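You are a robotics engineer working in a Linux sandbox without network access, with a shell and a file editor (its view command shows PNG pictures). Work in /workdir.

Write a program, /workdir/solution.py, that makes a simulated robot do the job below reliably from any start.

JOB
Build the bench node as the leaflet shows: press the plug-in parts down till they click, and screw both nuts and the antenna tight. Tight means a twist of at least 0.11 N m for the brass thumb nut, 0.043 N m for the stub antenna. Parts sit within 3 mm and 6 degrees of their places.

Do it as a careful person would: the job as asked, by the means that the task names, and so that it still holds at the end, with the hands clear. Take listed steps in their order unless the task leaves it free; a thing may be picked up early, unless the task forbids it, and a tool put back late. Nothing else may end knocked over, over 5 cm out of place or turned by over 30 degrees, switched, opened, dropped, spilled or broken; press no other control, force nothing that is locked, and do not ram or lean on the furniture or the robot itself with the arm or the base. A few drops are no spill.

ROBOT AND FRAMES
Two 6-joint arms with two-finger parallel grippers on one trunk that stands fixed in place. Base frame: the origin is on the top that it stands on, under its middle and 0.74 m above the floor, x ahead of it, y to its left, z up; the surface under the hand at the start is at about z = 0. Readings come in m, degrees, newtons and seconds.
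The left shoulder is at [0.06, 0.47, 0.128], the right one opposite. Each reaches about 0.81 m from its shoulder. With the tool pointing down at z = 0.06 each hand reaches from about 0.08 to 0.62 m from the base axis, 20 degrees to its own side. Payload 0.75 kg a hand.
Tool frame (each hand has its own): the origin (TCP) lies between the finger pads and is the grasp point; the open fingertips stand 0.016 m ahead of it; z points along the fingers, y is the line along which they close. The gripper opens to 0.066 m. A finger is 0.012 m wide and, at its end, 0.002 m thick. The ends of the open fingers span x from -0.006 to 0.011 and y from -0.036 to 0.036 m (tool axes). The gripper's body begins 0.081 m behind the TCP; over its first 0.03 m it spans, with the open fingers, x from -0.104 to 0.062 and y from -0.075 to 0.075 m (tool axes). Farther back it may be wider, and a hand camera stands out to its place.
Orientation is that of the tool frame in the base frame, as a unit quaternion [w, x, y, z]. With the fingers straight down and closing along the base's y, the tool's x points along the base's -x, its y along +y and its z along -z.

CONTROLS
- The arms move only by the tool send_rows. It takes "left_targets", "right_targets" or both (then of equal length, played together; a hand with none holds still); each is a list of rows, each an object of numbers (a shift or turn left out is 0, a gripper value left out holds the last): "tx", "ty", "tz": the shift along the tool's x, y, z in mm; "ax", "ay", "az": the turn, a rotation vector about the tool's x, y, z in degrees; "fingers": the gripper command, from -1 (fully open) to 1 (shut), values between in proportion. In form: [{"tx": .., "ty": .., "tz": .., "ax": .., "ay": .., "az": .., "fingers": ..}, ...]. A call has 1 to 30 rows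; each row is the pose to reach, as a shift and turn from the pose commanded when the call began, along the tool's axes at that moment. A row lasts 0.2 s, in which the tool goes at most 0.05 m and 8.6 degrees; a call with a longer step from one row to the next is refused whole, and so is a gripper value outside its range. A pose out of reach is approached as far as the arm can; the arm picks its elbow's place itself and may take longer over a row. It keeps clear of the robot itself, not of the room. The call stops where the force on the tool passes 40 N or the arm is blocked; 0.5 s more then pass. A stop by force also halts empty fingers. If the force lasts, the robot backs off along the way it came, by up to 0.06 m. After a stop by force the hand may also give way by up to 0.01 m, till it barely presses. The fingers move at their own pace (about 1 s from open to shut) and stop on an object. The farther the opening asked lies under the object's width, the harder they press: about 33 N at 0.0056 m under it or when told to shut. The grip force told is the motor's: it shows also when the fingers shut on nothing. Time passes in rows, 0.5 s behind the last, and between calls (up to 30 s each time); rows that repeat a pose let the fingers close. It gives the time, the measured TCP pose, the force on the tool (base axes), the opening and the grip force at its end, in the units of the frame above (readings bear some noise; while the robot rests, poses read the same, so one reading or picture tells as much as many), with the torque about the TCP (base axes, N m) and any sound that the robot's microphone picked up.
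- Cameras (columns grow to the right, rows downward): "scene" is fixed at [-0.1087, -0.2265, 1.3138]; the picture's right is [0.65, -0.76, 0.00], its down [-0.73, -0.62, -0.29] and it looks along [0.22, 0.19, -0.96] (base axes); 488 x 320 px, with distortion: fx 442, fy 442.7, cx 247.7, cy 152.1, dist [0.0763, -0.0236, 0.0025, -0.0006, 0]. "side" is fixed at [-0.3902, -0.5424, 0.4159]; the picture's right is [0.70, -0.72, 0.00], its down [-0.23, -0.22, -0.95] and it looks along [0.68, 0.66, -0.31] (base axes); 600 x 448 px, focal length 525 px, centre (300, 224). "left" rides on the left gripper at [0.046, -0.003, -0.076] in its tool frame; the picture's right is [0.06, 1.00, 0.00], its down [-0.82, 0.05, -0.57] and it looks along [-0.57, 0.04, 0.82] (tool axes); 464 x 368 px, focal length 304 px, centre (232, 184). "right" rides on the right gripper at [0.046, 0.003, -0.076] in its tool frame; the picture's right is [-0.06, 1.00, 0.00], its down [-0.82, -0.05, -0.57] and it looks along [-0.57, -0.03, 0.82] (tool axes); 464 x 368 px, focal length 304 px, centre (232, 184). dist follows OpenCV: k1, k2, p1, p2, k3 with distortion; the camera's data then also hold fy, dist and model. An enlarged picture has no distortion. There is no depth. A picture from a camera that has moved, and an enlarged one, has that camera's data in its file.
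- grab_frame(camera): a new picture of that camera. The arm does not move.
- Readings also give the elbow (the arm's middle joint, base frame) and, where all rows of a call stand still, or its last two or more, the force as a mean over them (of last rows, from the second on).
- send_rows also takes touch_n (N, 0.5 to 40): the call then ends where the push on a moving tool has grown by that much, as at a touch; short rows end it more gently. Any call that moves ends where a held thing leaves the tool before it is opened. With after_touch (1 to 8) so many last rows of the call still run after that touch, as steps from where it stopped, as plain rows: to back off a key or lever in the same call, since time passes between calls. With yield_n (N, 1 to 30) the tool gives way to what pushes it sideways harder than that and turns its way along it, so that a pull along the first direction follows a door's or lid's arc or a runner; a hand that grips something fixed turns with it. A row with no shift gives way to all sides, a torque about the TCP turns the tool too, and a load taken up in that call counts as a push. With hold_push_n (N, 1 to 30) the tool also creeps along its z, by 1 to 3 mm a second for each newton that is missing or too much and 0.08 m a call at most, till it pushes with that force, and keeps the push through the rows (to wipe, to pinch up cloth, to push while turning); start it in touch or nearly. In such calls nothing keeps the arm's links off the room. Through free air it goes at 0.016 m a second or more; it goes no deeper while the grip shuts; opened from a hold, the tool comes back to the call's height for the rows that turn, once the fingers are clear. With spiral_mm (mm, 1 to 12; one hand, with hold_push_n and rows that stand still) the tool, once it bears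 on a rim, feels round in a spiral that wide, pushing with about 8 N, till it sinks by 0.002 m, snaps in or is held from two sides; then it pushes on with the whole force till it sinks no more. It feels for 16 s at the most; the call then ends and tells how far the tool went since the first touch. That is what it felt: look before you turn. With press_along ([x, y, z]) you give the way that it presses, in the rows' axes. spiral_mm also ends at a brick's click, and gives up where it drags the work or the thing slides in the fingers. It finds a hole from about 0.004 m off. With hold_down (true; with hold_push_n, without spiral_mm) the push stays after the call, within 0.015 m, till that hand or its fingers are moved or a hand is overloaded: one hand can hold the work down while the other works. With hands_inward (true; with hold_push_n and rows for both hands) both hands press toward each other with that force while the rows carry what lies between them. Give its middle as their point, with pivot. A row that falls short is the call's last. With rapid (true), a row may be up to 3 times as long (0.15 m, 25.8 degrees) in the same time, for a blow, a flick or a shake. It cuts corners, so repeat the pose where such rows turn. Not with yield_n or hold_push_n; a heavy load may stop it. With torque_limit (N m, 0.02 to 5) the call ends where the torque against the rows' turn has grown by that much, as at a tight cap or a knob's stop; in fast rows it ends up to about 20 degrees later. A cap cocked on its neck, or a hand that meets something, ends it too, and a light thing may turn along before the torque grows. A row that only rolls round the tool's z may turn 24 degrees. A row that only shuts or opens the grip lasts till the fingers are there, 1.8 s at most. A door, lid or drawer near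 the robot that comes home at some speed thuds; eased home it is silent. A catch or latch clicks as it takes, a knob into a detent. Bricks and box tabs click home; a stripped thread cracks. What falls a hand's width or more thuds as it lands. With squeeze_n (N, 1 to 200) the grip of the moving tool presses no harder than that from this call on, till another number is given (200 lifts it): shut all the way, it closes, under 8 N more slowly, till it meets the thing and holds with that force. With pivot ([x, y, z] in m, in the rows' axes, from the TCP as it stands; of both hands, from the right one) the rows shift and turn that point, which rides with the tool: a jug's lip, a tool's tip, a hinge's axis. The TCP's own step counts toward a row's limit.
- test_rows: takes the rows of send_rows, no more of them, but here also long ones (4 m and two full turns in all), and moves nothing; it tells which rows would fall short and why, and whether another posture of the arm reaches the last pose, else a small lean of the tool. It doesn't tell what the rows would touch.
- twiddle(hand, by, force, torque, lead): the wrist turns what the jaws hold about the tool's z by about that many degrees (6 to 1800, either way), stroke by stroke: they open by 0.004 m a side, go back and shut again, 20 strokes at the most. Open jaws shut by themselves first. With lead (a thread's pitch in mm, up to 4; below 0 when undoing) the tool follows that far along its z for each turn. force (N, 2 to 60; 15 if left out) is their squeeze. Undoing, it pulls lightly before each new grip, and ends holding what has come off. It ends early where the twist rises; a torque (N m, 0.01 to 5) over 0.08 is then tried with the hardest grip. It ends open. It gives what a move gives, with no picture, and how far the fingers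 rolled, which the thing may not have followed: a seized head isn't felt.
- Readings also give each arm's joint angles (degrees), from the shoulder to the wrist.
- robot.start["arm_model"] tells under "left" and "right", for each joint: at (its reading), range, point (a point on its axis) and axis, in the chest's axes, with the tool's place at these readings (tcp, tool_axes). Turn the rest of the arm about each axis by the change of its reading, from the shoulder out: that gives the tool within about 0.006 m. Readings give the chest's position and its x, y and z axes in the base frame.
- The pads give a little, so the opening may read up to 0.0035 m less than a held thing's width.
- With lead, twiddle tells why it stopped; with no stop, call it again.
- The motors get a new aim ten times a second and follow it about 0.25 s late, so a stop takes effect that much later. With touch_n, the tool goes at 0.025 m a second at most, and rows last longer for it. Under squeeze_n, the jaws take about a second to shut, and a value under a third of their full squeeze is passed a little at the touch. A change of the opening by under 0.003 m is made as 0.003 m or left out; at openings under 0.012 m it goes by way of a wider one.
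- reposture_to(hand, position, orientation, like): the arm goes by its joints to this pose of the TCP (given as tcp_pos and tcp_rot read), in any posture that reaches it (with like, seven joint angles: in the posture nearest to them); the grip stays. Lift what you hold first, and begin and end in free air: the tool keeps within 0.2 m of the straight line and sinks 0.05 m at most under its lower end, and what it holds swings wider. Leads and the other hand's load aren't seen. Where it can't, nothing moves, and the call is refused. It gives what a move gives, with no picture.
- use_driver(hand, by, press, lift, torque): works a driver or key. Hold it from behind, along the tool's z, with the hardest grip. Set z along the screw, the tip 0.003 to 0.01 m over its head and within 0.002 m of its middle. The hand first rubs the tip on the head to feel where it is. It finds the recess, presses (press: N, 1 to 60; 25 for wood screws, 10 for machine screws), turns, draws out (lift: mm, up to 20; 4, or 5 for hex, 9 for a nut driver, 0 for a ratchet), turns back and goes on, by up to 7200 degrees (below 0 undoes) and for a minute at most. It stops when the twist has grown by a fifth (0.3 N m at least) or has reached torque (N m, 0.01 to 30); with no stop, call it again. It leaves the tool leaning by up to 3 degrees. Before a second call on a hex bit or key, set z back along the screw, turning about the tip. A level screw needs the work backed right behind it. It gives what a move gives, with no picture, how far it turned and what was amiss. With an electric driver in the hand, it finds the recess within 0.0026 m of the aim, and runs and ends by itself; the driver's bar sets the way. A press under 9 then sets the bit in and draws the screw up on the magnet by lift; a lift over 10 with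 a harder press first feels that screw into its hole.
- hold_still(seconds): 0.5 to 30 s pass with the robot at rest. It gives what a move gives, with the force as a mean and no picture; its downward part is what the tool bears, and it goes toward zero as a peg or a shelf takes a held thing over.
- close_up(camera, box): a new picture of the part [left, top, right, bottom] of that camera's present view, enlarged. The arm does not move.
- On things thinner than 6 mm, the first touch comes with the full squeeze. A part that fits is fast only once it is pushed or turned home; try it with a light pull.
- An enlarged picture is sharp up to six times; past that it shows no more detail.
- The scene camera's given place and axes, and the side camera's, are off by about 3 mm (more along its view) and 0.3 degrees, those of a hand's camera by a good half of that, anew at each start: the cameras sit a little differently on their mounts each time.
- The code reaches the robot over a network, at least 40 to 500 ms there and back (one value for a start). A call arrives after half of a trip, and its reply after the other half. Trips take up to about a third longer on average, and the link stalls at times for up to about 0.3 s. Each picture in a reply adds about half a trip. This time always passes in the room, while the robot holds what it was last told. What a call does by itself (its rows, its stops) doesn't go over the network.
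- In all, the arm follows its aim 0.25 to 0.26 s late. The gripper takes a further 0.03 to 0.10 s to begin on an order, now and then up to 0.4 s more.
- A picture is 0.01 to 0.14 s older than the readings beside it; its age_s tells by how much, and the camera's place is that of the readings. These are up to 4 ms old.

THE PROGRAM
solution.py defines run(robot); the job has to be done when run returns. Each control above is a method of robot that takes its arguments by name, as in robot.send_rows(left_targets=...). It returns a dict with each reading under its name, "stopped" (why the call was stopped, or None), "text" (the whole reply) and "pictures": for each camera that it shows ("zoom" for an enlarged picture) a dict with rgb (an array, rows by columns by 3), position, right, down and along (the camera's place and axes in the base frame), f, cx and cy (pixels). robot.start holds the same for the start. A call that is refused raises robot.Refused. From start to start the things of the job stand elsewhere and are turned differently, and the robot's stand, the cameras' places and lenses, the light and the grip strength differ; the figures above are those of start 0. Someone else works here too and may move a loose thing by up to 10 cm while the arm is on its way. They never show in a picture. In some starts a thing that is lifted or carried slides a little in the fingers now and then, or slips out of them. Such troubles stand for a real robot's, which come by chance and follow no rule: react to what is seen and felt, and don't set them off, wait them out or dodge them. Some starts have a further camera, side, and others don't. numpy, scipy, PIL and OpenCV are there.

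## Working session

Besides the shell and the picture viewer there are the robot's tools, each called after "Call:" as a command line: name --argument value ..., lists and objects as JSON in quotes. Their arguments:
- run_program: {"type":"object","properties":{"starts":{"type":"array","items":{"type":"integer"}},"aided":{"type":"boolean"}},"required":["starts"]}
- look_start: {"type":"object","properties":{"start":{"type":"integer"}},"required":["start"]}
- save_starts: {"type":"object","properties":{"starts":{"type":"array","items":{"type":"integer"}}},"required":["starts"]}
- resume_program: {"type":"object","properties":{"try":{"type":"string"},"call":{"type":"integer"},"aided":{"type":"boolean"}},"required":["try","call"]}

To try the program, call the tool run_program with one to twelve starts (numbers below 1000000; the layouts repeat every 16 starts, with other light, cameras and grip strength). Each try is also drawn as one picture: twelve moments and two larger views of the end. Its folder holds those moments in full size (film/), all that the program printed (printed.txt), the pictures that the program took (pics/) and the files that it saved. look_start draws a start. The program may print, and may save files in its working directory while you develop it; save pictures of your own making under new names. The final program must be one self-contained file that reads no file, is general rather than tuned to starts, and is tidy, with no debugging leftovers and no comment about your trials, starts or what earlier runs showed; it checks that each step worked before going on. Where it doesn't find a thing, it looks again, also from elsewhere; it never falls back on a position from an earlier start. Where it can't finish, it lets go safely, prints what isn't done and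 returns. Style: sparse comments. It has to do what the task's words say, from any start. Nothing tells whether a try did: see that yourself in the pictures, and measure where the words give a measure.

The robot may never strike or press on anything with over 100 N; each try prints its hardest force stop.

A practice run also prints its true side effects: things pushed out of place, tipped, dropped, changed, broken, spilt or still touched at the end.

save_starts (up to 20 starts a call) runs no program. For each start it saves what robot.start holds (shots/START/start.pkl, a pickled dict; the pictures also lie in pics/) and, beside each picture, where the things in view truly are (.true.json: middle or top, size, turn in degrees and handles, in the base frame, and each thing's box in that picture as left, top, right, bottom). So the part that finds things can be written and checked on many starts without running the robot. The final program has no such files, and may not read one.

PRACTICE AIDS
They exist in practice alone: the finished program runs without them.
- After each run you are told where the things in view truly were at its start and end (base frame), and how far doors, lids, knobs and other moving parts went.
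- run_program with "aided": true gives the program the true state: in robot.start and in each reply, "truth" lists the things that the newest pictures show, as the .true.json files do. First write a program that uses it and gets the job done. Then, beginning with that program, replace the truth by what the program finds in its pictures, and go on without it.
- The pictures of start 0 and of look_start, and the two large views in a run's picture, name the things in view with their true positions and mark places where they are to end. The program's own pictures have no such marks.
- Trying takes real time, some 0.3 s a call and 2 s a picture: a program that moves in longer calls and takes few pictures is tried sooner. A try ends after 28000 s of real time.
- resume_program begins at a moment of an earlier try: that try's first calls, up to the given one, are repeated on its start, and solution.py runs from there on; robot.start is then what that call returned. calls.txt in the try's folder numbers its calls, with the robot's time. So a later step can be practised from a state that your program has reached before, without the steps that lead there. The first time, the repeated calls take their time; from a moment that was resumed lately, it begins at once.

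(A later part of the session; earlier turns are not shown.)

Call:
run_program --starts '[33,38,43,32,34,35,36,37,39,40,42,44]' --aided true

```text
start 33: the program ran to its end; ended at 2674 s after 1233 calls; force stops 0; side effects: none; picture: runs/029_start33/film.png
truly, at the start (base frame, m): node chassis middle [0.254, -0.097, 0.021], turned 99.0 degrees; computer board middle [0.237, 0.062, 0.031], turned -70.0 degrees; controller board middle [0.11, 0.099, 0.008], turned -74.0 degrees; nylon spacer middle [0.332, 0.217, 0.01], turned -58.0 degrees; nylon spacer middle [0.132, -0.164, 0.01], turned 33.0 degrees; chip cooler middle [0.121, -0.05, 0.008], turned 50.0 degrees; brass thumb nut middle [0.265, -0.236, 0.008], turned 30.0 degrees; brass thumb nut middle [0.174, -0.201, 0.008], turned 111.0 degrees; four-pole plug middle [0.129, -0.12, 0.006], turned -163.0 degrees; three-pole plug middle [0.465, -0.242, 0.006], turned 24.0 degrees; radio module middle [0.169, -0.404, 0.01], turned 99.0 degrees; clip-in fan middle [0.414, 0.038, 0.01], turned -1.0 degrees; stub antenna middle [0.359, -0.259, 0.033], turned 96.0 degrees; board rest middle [0.235, 0.067, 0.011], turned -70.0 degrees; board rest middle [0.335, 0.08, 0.011], turned -90.0 degrees; peg block middle [0.351, -0.182, 0.008], turned -84.0 degrees
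truly, at the end (base frame, m): node chassis middle [0.262, -0.105, 0.021], turned 87.0 degrees; computer board middle [0.263, -0.104, 0.022], turned 87.0 degrees; controller board middle [0.263, -0.104, 0.032], turned 87.0 degrees; nylon spacer middle [0.282, -0.15, 0.025], turned 110.0 degrees; nylon spacer middle [0.284, -0.093, 0.025], turned -118.0 degrees; chip cooler middle [0.264, -0.12, 0.024], turned -93.0 degrees; brass thumb nut middle [0.285, -0.093, 0.044], turned -109.0 degrees; brass thumb nut middle [0.282, -0.151, 0.044], turned 98.0 degrees; four-pole plug middle [0.252, -0.059, 0.047], turned 86.0 degrees; three-pole plug middle [0.28, -0.061, 0.047], turned 87.0 degrees; radio module middle [0.251, -0.084, 0.046], turned 87.0 degrees; clip-in fan middle [0.257, -0.119, 0.046], turned 87.0 degrees; stub antenna middle [0.266, -0.144, 0.054], turned -2.0 degrees; knurled nut middle [0.235, 0.444, 0.019], turned 90.0 degrees; knurled nut middle [0.235, 0.396, 0.019], turned 90.0 degrees; grey fuse carrier middle [0.275, 0.52, 0.013], turned -84.0 degrees

start 38: the program ran to its end; ended at 2122 s after 999 calls; force stops 0; side effects: none; picture: runs/029_start38/film.png
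truly, at the start (base frame, m): node chassis middle [0.212, -0.133, 0.021], turned 166.0 degrees; computer board middle [0.234, 0.035, 0.031], turned -110.0 degrees; controller board middle [0.412, 0.086, 0.008], turned -105.0 degrees; nylon spacer middle [0.403, -0.058, 0.01], turned -76.0 degrees; nylon spacer middle [0.336, 0.128, 0.01], turned -73.0 degrees; chip cooler middle [0.471, -0.096, 0.008], turned 102.0 degrees; brass thumb nut middle [0.18, -0.254, 0.008], turned -148.0 degrees; brass thumb nut middle [0.102, -0.039, 0.008], turned -7.0 degrees; four-pole plug middle [0.367, -0.417, 0.006], turned 6.0 degrees; three-pole plug middle [0.403, -0.094, 0.006], turned -9.0 degrees; radio module middle [0.376, -0.335, 0.01], turned -172.0 degrees; clip-in fan middle [0.116, -0.309, 0.01], turned 110.0 degrees; stub antenna middle [0.336, -0.236, 0.033], turned 93.0 degrees; purple fuse carrier middle [0.331, 0.47, 0.013], turned -99.0 degrees; grey fuse carrier middle [0.275, 0.47, 0.013], turned -84.0 degrees; scrap tray middle [0.27, -0.565, 0.014], turned -90.0 degrees
truly, at the end (base frame, m): node chassis middle [0.207, -0.147, 0.021], turned 158.0 degrees; computer board middle [0.207, -0.147, 0.022], turned 159.0 degrees; controller board middle [0.207, -0.147, 0.032], turned 159.0 degrees; nylon spacer middle [0.203, -0.122, 0.025], turned -61.0 degrees; nylon spacer middle [0.257, -0.143, 0.025], turned -163.0 degrees; chip cooler middle [0.223, -0.151, 0.024], turned -21.0 degrees; brass thumb nut middle [0.257, -0.143, 0.044], turned -87.0 degrees; brass thumb nut middle [0.203, -0.122, 0.044], turned 106.0 degrees; four-pole plug middle [0.161, -0.143, 0.047], turned 158.0 degrees; three-pole plug middle [0.171, -0.117, 0.047], turned 158.0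 degrees; radio module middle [0.185, -0.152, 0.046], turned 158.0 degrees; clip-in fan middle [0.219, -0.157, 0.046], turned 159.0 degrees; stub antenna middle [0.242, -0.182, 0.066], turned 96.0 degrees; grey fuse carrier middle [0.275, 0.47, 0.013], turned -84.0 degrees; purple fuse carrier middle [0.331, 0.47, 0.013], turned -99.0 degrees; knurled nut middle [0.235, 0.394, 0.019], turned 90.0 degrees

start 43: the program ran to its end; ended at 2791 s after 1160 calls; force stops 0; side effects: none; picture: runs/029_start43/film.png
truly, at the start (base frame, m): node chassis middle [0.077, -0.2, 0.021], turned -100.0 degrees; computer board middle [0.25, -0.06, 0.031], turned -101.0 degrees; controller board middle [0.462, -0.015, 0.008], turned 55.0 degrees; nylon spacer middle [0.053, -0.065, 0.01], turned -177.0 degrees; nylon spacer middle [0.215, -0.223, 0.01], turned 90.0 degrees; chip cooler middle [0.284, -0.163, 0.008], turned 57.0 degrees; brass thumb nut middle [0.276, -0.227, 0.008], turned 45.0 degrees; brass thumb nut middle [0.373, -0.161, 0.009], turned 106.0 degrees; four-pole plug middle [0.246, -0.369, 0.006], turned -97.0 degrees; three-pole plug middle [0.284, -0.299, 0.006], turned -173.0 degrees; radio module middle [0.453, -0.135, 0.01], turned -45.0 degrees; clip-in fan middle [0.445, -0.232, 0.01], turned -147.0 degrees; stub antenna middle [0.357, -0.285, 0.033], turned 97.0 degrees; purple fuse carrier middle [0.331, 0.42, 0.013], turned -99.0 degrees; scrap tray middle [0.271, -0.615, 0.014], turned -90.0 degrees; card cage leaflet middle [0.609, 0.63, 0.133], turned -90.0 degrees
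truly, at the end (base frame, m): node chassis middle [0.219, 0.11, 0.021], turned -164.0 degrees; computer board middle [0.218, 0.11, 0.022], turned -164.0 degrees; controller board middle [0.218, 0.111, 0.032], turned -164.0 degrees; nylon spacer middle [0.256, 0.144, 0.025], turned -9.0 degrees; nylon spacer middle [0.2, 0.128, 0.025], turned -41.0 degrees; chip cooler middle [0.233, 0.117, 0.024], turned 16.0 degrees; brass thumb nut middle [0.256, 0.144, 0.044], turned -43.0 degrees; brass thumb nut middle [0.2, 0.128, 0.044], turned 75.0 degrees; four-pole plug middle [0.179, 0.087, 0.047], turned -164.0 degrees; three-pole plug middle [0.172, 0.114, 0.047], turned -162.0 degrees; radio module middle [0.203, 0.093, 0.046], turned -164.0 degrees; clip-in fan middle [0.234, 0.11, 0.046], turned -165.0 degrees; stub antenna middle [0.267, 0.104, 0.066], turned -42.0 degrees; purple fuse carrier middle [0.331, 0.42, 0.013], turned -99.0 degrees; locking bar middle [0.316, 0.28, 0.006], turned -90.0 degrees; scrap tray middle [0.271, -0.615, 0.014], turned -90.0 degrees

start 32: the program ran to its end; ended at 2172 s after 1183 calls; force stops 1, the hardest at 47 N; side effects: none; picture: runs/029_start32/film.png
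truly, at the start (base frame, m): node chassis middle [0.186, 0.263, 0.021], turned 28.0 degrees; computer board middle [0.255, 0.019, 0.031], turned -84.0 degrees; controller board middle [0.345, 0.203, 0.008], turned -153.0 degrees; nylon spacer middle [0.194, -0.053, 0.01], turned -73.0 degrees; nylon spacer middle [0.262, 0.125, 0.01], turned -107.0 degrees; chip cooler middle [0.441, 0.116, 0.008], turned -161.0 degrees; brass thumb nut middle [0.257, -0.292, 0.008], turned 81.0 degrees; brass thumb nut middle [0.358, -0.102, 0.016], turned -81.0 degrees; four-pole plug middle [0.315, -0.245, 0.006], turned -124.0 degrees; three-pole plug middle [0.174, 0.061, 0.006], turned 102.0 degrees; radio module middle [0.423, -0.058, 0.01], turned 108.0 degrees; clip-in fan middle [0.271, -0.121, 0.01], turned 102.0 degrees; stub antenna middle [0.348, -0.184, 0.033], turned 89.0 degrees; board rest middle [0.335, 0.08, 0.011], turned -90.0 degrees; board rest middle [0.255, 0.025, 0.011], turned -84.0 degrees; peg block middle [0.35, -0.106, 0.008], turned -91.0 degrees
truly, at the end (base frame, m): node chassis middle [0.167, 0.287, 0.021], turned 7.0 degrees; computer board middle [0.168, 0.287, 0.022], turned 7.0 degrees; controller board middle [0.168, 0.287, 0.032], turned 6.0 degrees; nylon spacer middle [0.183, 0.267, 0.025], turned 145.0 degrees; nylon spacer middle [0.126, 0.26, 0.025], turned 53.0 degrees; chip cooler middle [0.152, 0.284, 0.024], turned -173.0 degrees; brass thumb nut middle [0.183, 0.267, 0.044], turned -68.0 degrees; brass thumb nut middle [0.125, 0.26, 0.044], turned 51.0 degrees; four-pole plug middle [0.21, 0.305, 0.047], turned 7.0 degrees; three-pole plug middle [0.213, 0.277, 0.048], turned 7.0 degrees; radio module middle [0.185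, 0.302, 0.046], turned 6.0 degrees; clip-in fan middle [0.152, 0.29, 0.046], turned 6.0 degrees; stub antenna middle [0.121, 0.302, 0.066], turned -15.0 degrees; knurled nut middle [0.235, 0.444, 0.019], turned 90.0 degrees; knurled nut middle [0.235, 0.396, 0.019], turned 90.0 degrees; grey fuse carrier middle [0.275, 0.52, 0.013], turned -84.0 degrees

start 34: the program ran to its end; ended at 2169 s after 1097 calls; force stops 0; side effects: none; picture: runs/029_start34/film.png
truly, at the start (base frame, m): node chassis middle [0.254, -0.03, 0.021], turned -99.0 degrees; computer board middle [0.257, 0.151, 0.031], turned -85.0 degrees; controller board middle [0.44, 0.206, 0.008], turned 61.0 degrees; nylon spacer middle [0.471, -0.045, 0.01], turned 163.0 degrees; nylon spacer middle [0.245, -0.164, 0.01], turned 32.0 degrees; chip cooler middle [0.064, 0.083, 0.008], turned 137.0 degrees; brass thumb nut middle [0.123, -0.09, 0.008], turned 107.0 degrees; brass thumb nut middle [0.373, -0.2, 0.008], turned 78.0 degrees; four-pole plug middle [0.309, -0.225, 0.006], turned -33.0 degrees; three-pole plug middle [0.137, -0.037, 0.006], turned 127.0 degrees; radio module middle [0.258, -0.261, 0.01], turned -112.0 degrees; clip-in fan middle [0.197, -0.153, 0.01], turned 166.0 degrees; stub antenna middle [0.379, -0.112, 0.033], turned 102.0 degrees; peg block middle [0.363, -0.036, 0.008], turned -78.0 degrees; board rest middle [0.335, 0.13, 0.011], turned -90.0 degrees; board rest middle [0.256, 0.157, 0.011], turned -85.0 degrees
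truly, at the end (base frame, m): node chassis middle [0.247, -0.028, 0.021], turned -98.0 degrees; computer board middle [0.247, -0.029, 0.022], turned -98.0 degrees; controller board middle [0.247, -0.028, 0.032], turned -99.0 degrees; nylon spacer middle [0.232, 0.019, 0.025], turned 54.0 degrees; nylon spacer middle [0.224, -0.038, 0.025], turned 8.0 degrees; chip cooler middle [0.247, -0.012, 0.024], turned 82.0 degrees; brass thumb nut middle [0.232, 0.019, 0.044], turned 173.0 degrees; brass thumb nut middle [0.224, -0.038, 0.044], turned -9.0 degrees; four-pole plug middle [0.253, -0.074, 0.047], turned -98.0 degrees; three-pole plug middle [0.225, -0.069, 0.047], turned -99.0 degrees; radio module middle [0.257, -0.049, 0.046], turned -99.0 degrees; clip-in fan middle [0.254, -0.014, 0.046], turned -98.0 degrees; stub antenna middle [0.273, 0.013, 0.066], turned 180.0 degrees; knurled nut middle [0.235, 0.446, 0.019], turned 90.0 degrees; knurled nut middle [0.235, 0.494, 0.019], turned 90.0 degrees; locking bar middle [0.315, 0.43, 0.006], turned -90.0 degrees

start 35: the program ran to its end; ended at 2536 s after 1501 calls; force stops 0; side effects: none; picture: runs/029_start35/film.png
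truly, at the start (base frame, m): node chassis middle [0.162, -0.159, 0.021], turned -84.0 degrees; computer board middle [0.262, 0.055, 0.031], turned -88.0 degrees; controller board middle [0.131, 0.005, 0.008], turned 126.0 degrees; nylon spacer middle [0.193, 0.187, 0.01], turned 146.0 degrees; nylon spacer middle [0.43, -0.248, 0.01], turned -127.0 degrees; chip cooler middle [0.414, 0.086, 0.008], turned -106.0 degrees; brass thumb nut middle [0.4, -0.059, 0.008], turned 155.0 degrees; brass thumb nut middle [0.265, -0.041, 0.008], turned 83.0 degrees; four-pole plug middle [0.402, 0.019, 0.006], turned 79.0 degrees; three-pole plug middle [0.31, -0.325, 0.006], turned 62.0 degrees; radio module middle [0.123, -0.311, 0.01], turned -108.0 degrees; clip-in fan middle [0.45, -0.091, 0.01], turned -8.0 degrees; stub antenna middle [0.348, -0.21, 0.033], turned 87.0 degrees; purple fuse carrier middle [0.33, 0.52, 0.013], turned -99.0 degrees; locking bar middle [0.315, 0.38, 0.006], turned -90.0 degrees; grey fuse carrier middle [0.275, 0.52, 0.013], turned -84.0 degrees
truly, at the end (base frame, m): node chassis middle [0.195, -0.184, 0.021], turned -92.0 degrees; computer board middle [0.195, -0.185, 0.022], turned -92.0 degrees; controller board middle [0.197, -0.185, 0.036], turned -92.0 degrees; nylon spacer middle [0.173, -0.196, 0.025], turned 98.0 degrees; nylon spacer middle [0.175, -0.138, 0.025], turned 44.0 degrees; chip cooler middle [0.193, -0.168, 0.024], turned -92.0 degrees; brass thumb nut middle [0.4, -0.059, 0.008], turned 155.0 degrees; brass thumb nut middle [0.265, -0.041, 0.008], turned 83.0 degrees; four-pole plug middle [0.402, 0.019, 0.006], turned 79.0 degrees; three-pole plug middle [0.31, -0.325, 0.006], turned 62.0 degrees; radio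 module middle [0.123, -0.311, 0.01], turned -108.0 degrees; clip-in fan middle [0.45, -0.091, 0.01], turned -8.0 degrees; stub antenna middle [0.348, -0.21, 0.033], turned 87.0 degrees; knurled nut middle [0.235, 0.444, 0.019], turned 90.0 degrees; knurled nut middle [0.235, 0.396, 0.019], turned 90.0 degrees; grey fuse carrier middle [0.275, 0.52, 0.013], turned -84.0 degrees

start 36: the program ran to its end; ended at 2193 s after 1051 calls; force stops 0; side effects: none; picture: runs/029_start36/film.png
truly, at the start (base frame, m): node chassis middle [0.222, -0.076, 0.021], turned -179.0 degrees; computer board middle [0.239, 0.109, 0.031], turned -109.0 degrees; controller board middle [0.438, 0.095, 0.008], turned 115.0 degrees; nylon spacer middle [0.191, -0.228, 0.01], turned -79.0 degrees; nylon spacer middle [0.261, -0.339, 0.01], turned 33.0 degrees; chip cooler middle [0.456, -0.005, 0.008], turned -7.0 degrees; brass thumb nut middle [0.392, -0.211, 0.008], turned -33.0 degrees; brass thumb nut middle [0.236, -0.239, 0.008], turned -118.0 degrees; four-pole plug middle [0.078, 0.019, 0.006], turned -65.0 degrees; three-pole plug middle [0.096, -0.057, 0.006], turned 90.0 degrees; radio module middle [0.236, -0.196, 0.01], turned 19.0 degrees; clip-in fan middle [0.07, -0.195, 0.01], turned 45.0 degrees; stub antenna middle [0.327, -0.2, 0.033], turned 88.0 degrees; purple fuse carrier middle [0.331, 0.52, 0.013], turned -99.0 degrees; scrap tray middle [0.27, -0.515, 0.014], turned -90.0 degrees; grey fuse carrier middle [0.275, 0.52, 0.013], turned -84.0 degrees
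truly, at the end (base frame, m): node chassis middle [0.219, -0.09, 0.021], turned 177.0 degrees; computer board middle [0.218, -0.09, 0.022], turned 177.0 degrees; controller board middle [0.218, -0.09, 0.032], turned 177.0 degrees; nylon spacer middle [0.265, -0.07, 0.025], turned 108.0 degrees; nylon spacer middle [0.207, -0.068, 0.025], turned -157.0 degrees; chip cooler middle [0.235, -0.089, 0.024], turned -3.0 degrees; brass thumb nut middle [0.207, -0.068, 0.044], turned 49.0 degrees; brass thumb nut middle [0.265, -0.071, 0.044], turned 137.0 degrees; four-pole plug middle [0.173, -0.1, 0.048], turned 177.0 degrees; three-pole plug middle [0.175, -0.072, 0.047], turned 176.0 degrees; radio module middle [0.199, -0.102, 0.046], turned 176.0 degrees; clip-in fan middle [0.233, -0.096, 0.046], turned 176.0 degrees; stub antenna middle [0.262, -0.112, 0.066], turned -100.0 degrees; knurled nut middle [0.235, 0.444, 0.019], turned 90.0 degrees; knurled nut middle [0.235, 0.396, 0.019], turned 90.0 degrees; grey fuse carrier middle [0.275, 0.52, 0.013], turned -84.0 degrees

start 37: the program ran to its end; ended at 2152 s after 1046 calls; force stops 0; side effects: none; picture: runs/029_start37/film.png
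truly, at the start (base frame, m): node chassis middle [0.221, -0.033, 0.021], turned -95.0 degrees; computer board middle [0.246, 0.118, 0.031], turned -92.0 degrees; controller board middle [0.395, 0.267, 0.008], turned -143.0 degrees; nylon spacer middle [0.169, -0.284, 0.01], turned -69.0 degrees; nylon spacer middle [0.155, -0.186, 0.01], turned 134.0 degrees; chip cooler middle [0.285, 0.307, 0.008], turned -8.0 degrees; brass thumb nut middle [0.24, -0.216, 0.008], turned 167.0 degrees; brass thumb nut middle [0.364, -0.213, 0.008], turned -118.0 degrees; four-pole plug middle [0.103, -0.062, 0.006], turned -56.0 degrees; three-pole plug middle [0.415, -0.004, 0.006], turned -157.0 degrees; radio module middle [0.121, -0.149, 0.01], turned 87.0 degrees; clip-in fan middle [0.105, 0.022, 0.01], turned -176.0 degrees; stub antenna middle [0.354, -0.152, 0.033], turned 98.0 degrees; locking bar middle [0.315, 0.43, 0.006], turned -90.0 degrees; purple fuse carrier middle [0.331, 0.57, 0.013], turned -99.0 degrees; knurled nut middle [0.235, 0.446, 0.019], turned 90.0 degrees
truly, at the end (base frame, m): node chassis middle [0.218, -0.043, 0.021], turned -96.0 degrees; computer board middle [0.218, -0.043, 0.022], turned -96.0 degrees; controller board middle [0.218, -0.042, 0.032], turned -95.0 degrees; nylon spacer middle [0.201, 0.004, 0.025], turned 141.0 degrees; nylon spacer middle [0.194, -0.054, 0.025], turned -9.0 degrees; chip cooler middle [0.218, -0.026, 0.024], turned 84.0 degrees; brass thumb nut middle [0.201, 0.004, 0.044], turned 62.0 degrees; brass thumb nut middle [0.195, -0.054, 0.044], turned 176.0 degrees; four-pole plug middle [0.227, -0.087, 0.047], turned -95.0 degrees; three-pole plug middle [0.199, -0.085, 0.047], turned -96.0 degrees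; radio module middle [0.229, -0.062, 0.046], turned -95.0 degrees; clip-in fan middle [0.224, -0.028, 0.046], turned -95.0 degrees; stub antenna middle [0.242, 0.001, 0.066], turned 138.0 degrees; knurled nut middle [0.235, 0.446, 0.019], turned 90.0 degrees; locking bar middle [0.315, 0.43, 0.006], turned -90.0 degrees; knurled nut middle [0.235, 0.494, 0.019], turned 90.0 degrees

start 39: the program ran to its end; ended at 2139 s after 1126 calls; force stops 0; side effects: none; picture: runs/029_start39/film.png
truly, at the start (base frame, m): node chassis middle [0.183, -0.119, 0.021], turned -163.0 degrees; computer board middle [0.246, 0.049, 0.031], turned -85.0 degrees; controller board middle [0.364, 0.061, 0.016], turned 19.0 degrees; nylon spacer middle [0.286, -0.153, 0.01], turned -168.0 degrees; nylon spacer middle [0.41, -0.032, 0.01], turned 80.0 degrees; chip cooler middle [0.293, 0.18, 0.008], turned 103.0 degrees; brass thumb nut middle [0.428, 0.174, 0.008], turned 96.0 degrees; brass thumb nut middle [0.259, -0.23, 0.008], turned 121.0 degrees; four-pole plug middle [0.17, 0.089, 0.006], turned -10.0 degrees; three-pole plug middle [0.067, -0.189, 0.006], turned 93.0 degrees; radio module middle [0.159, -0.02, 0.01], turned 19.0 degrees; clip-in fan middle [0.342, -0.317, 0.01], turned 172.0 degrees; stub antenna middle [0.355, -0.196, 0.033], turned 89.0 degrees; board rest middle [0.246, 0.054, 0.011], turned -85.0 degrees; board rest middle [0.337, 0.082, 0.011], turned -114.0 degrees; peg block middle [0.356, -0.118, 0.008], turned -91.0 degrees
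truly, at the end (base frame, m): node chassis middle [0.179, -0.12, 0.021], turned -143.0 degrees; computer board middle [0.179, -0.121, 0.022], turned -144.0 degrees; controller board middle [0.179, -0.121, 0.032], turned -144.0 degrees; nylon spacer middle [0.202, -0.076, 0.025], turned -142.0 degrees; nylon spacer middle [0.155, -0.111, 0.025], turned -126.0 degrees; chip cooler middle [0.191, -0.11, 0.024], turned -144.0 degrees; brass thumb nut middle [0.202, -0.076, 0.044], turned -31.0 degrees; brass thumb nut middle [0.156, -0.11, 0.044], turned -58.0 degrees; four-pole plug middle [0.151, -0.157, 0.047], turned -144.0 degrees; three-pole plug middle [0.135, -0.135, 0.047], turned -144.0 degrees; radio module middle [0.171, -0.143, 0.046], turned -144.0 degrees; clip-in fan middle [0.194, -0.116, 0.046], turned -144.0 degrees; stub antenna middle [0.227, -0.11, 0.066], turned 90.0 degrees; locking bar middle [0.315, 0.38, 0.006], turned -90.0 degrees; scrap tray middle [0.27, -0.515, 0.014], turned -90.0 degrees; long thumb nut middle [0.191, -0.656, 0.057], turned -90.0 degrees

start 40: the program ran to its end; ended at 3370 s after 1641 calls; force stops 12, the hardest at 51 N; side effects: none; picture: runs/029_start40/film.png
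truly, at the start (base frame, m): node chassis middle [0.232, -0.089, 0.021], turned -94.0 degrees; computer board middle [0.251, 0.093, 0.031], turned -85.0 degrees; controller board middle [0.359, 0.206, 0.008], turned -161.0 degrees; nylon spacer middle [0.158, -0.187, 0.01], turned 175.0 degrees; nylon spacer middle [0.245, 0.01, 0.01], turned 45.0 degrees; chip cooler middle [0.081, 0.027, 0.008], turned 176.0 degrees; brass thumb nut middle [0.459, 0.019, 0.008], turned -10.0 degrees; brass thumb nut middle [0.345, -0.267, 0.008], turned -155.0 degrees; four-pole plug middle [0.145, -0.111, 0.006], turned 60.0 degrees; three-pole plug middle [0.063, -0.107, 0.006], turned -170.0 degrees; radio module middle [0.145, -0.064, 0.01], turned -44.0 degrees; clip-in fan middle [0.15, -0.272, 0.01], turned 139.0 degrees; stub antenna middle [0.338, -0.206, 0.033], turned 98.0 degrees; board rest middle [0.335, 0.08, 0.011], turned -90.0 degrees; board rest middle [0.251, 0.099, 0.011], turned -85.0 degrees; peg block middle [0.327, -0.128, 0.008], turned -82.0 degrees
truly, at the end (base frame, m): node chassis middle [0.179, -0.1, 0.021], turned -99.0 degrees; computer board middle [0.179, -0.101, 0.022], turned -100.0 degrees; controller board middle [0.179, -0.1, 0.032], turned -101.0 degrees; nylon spacer middle [0.165, -0.052, 0.025], turned -79.0 degrees; nylon spacer middle [0.155, -0.109, 0.025], turned -127.0 degrees; chip cooler middle [0.169, -0.117, 0.023], turned 74.0 degrees; brass thumb nut middle [0.155, -0.109, 0.044], turned -164.0 degrees; brass thumb nut middle [0.165, -0.052, 0.044], turned 26.0 degrees; four-pole plug middle [0.183, -0.146, 0.047], turned -100.0 degrees; three-pole plug middle [0.156, -0.141, 0.047], turned -101.0 degrees; radio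 module middle [0.136, -0.062, 0.01], turned -22.0 degrees; clip-in fan middle [0.186, -0.087, 0.046], turned -100.0 degrees; stub antenna middle [0.206, -0.06, 0.066], turned -165.0 degrees; knurled nut middle [0.235, 0.444, 0.019], turned 90.0 degrees; knurled nut middle [0.235, 0.396, 0.019], turned 90.0 degrees; locking bar middle [0.315, 0.38, 0.006], turned -90.0 degrees

start 42: the program ran to its end; ended at 2402 s after 1233 calls; force stops 0; side effects: none; picture: runs/029_start42/film.png
truly, at the start (base frame, m): node chassis middle [0.394, -0.319, 0.021], turned 108.0 degrees; computer board middle [0.172, 0.019, 0.031], turned -71.0 degrees; controller board middle [0.452, 0.018, 0.008], turned -99.0 degrees; nylon spacer middle [0.343, -0.09, 0.018], turned -134.0 degrees; nylon spacer middle [0.181, -0.285, 0.01], turned 160.0 degrees; chip cooler middle [0.262, -0.107, 0.008], turned 47.0 degrees; brass thumb nut middle [0.298, 0.232, 0.008], turned 142.0 degrees; brass thumb nut middle [0.206, -0.153, 0.008], turned 85.0 degrees; four-pole plug middle [0.149, -0.076, 0.006], turned 59.0 degrees; three-pole plug middle [0.451, -0.18, 0.006], turned -8.0 degrees; radio module middle [0.281, -0.379, 0.01], turned -50.0 degrees; clip-in fan middle [0.073, -0.298, 0.01], turned 104.0 degrees; stub antenna middle [0.332, -0.177, 0.033], turned 90.0 degrees; board rest middle [0.335, 0.08, 0.011], turned -90.0 degrees; peg block middle [0.331, -0.099, 0.008], turned -90.0 degrees; board rest middle [0.17, 0.024, 0.011], turned -71.0 degrees
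truly, at the end (base frame, m): node chassis middle [0.38, -0.326, 0.021], turned 98.0 degrees; computer board middle [0.379, -0.325, 0.022], turned 98.0 degrees; controller board middle [0.379, -0.326, 0.032], turned 98.0 degrees; nylon spacer middle [0.399, -0.31, 0.025], turned 91.0 degrees; nylon spacer middle [0.408, -0.367, 0.025], turned 10.0 degrees; chip cooler middle [0.383, -0.342, 0.024], turned -82.0 degrees; brass thumb nut middle [0.408, -0.367, 0.044], turned -144.0 degrees; brass thumb nut middle [0.4, -0.31, 0.044], turned 129.0 degrees; four-pole plug middle [0.36, -0.284, 0.047], turned 98.0 degrees; three-pole plug middle [0.388, -0.28, 0.047], turned 98.0 degrees; radio module middle [0.364, -0.309, 0.046], turned 98.0 degrees; clip-in fan middle [0.377, -0.341, 0.046], turned 98.0 degrees; stub antenna middle [0.366, -0.373, 0.066], turned -75.0 degrees; knurled nut middle [0.235, 0.444, 0.019], turned 90.0 degrees; knurled nut middle [0.235, 0.396, 0.019], turned 90.0 degrees; purple fuse carrier middle [0.331, 0.52, 0.013], turned -99.0 degrees

start 44: the program ran to its end; ended at 2299 s after 1133 calls; force stops 0; side effects: none; picture: runs/029_start44/film.png
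truly, at the start (base frame, m): node chassis middle [0.111, -0.254, 0.021], turned 0.0 degrees; computer board middle [0.244, -0.219, 0.031], turned -70.0 degrees; controller board middle [0.404, 0.041, 0.008], turned 143.0 degrees; nylon spacer middle [0.036, -0.11, 0.01], turned -48.0 degrees; nylon spacer middle [0.398, -0.365, 0.01], turned -159.0 degrees; chip cooler middle [0.262, -0.121, 0.008], turned 133.0 degrees; brass thumb nut middle [0.406, -0.163, 0.008], turned -82.0 degrees; brass thumb nut middle [0.402, -0.236, 0.008], turned 100.0 degrees; four-pole plug middle [0.295, -0.399, 0.006], turned 26.0 degrees; three-pole plug middle [0.298, -0.03, 0.006], turned 177.0 degrees; radio module middle [0.362, -0.228, 0.01], turned 83.0 degrees; clip-in fan middle [0.211, -0.459, 0.01], turned -174.0 degrees; stub antenna middle [0.349, -0.441, 0.033], turned 91.0 degrees; peg block middle [0.347, -0.363, 0.008], turned -89.0 degrees; card cage leaflet middle [0.609, 0.53, 0.133], turned -90.0 degrees; purple fuse carrier middle [0.331, 0.32, 0.013], turned -99.0 degrees
truly, at the end (base frame, m): node chassis middle [0.216, -0.025, 0.021], turned 69.0 degrees; computer board middle [0.216, -0.025, 0.022], turned 69.0 degrees; controller board middle [0.216, -0.025, 0.032], turned 69.0 degrees; nylon spacer middle [0.241, -0.021, 0.025], turned 153.0 degrees; nylon spacer middle [0.22, -0.075, 0.025], turned -133.0 degrees; chip cooler middle [0.212, -0.041, 0.024], turned 69.0 degrees; brass thumb nut middle [0.241, -0.021, 0.044], turned -63.0 degrees; brass thumb nut middle [0.22, -0.075, 0.044], turned -157.0 degrees; four-pole plug middle [0.22, 0.021, 0.047], turned 68.0 degrees; three-pole plug middle [0.246, 0.01, 0.047], turned 69.0 degrees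; radio module middle [0.211, -0.003, 0.046], turned 69.0 degrees; clip-in fan middle [0.206, -0.037, 0.046], turned 68.0 degrees; stub antenna middle [0.181, -0.06, 0.066], turned -24.0 degrees; peg block middle [0.347, -0.363, 0.008], turned -89.0 degrees; purple fuse carrier middle [0.331, 0.32, 0.013], turned -99.0 degrees; knurled nut middle [0.235, 0.244, 0.019], turned 90.0 degrees
```

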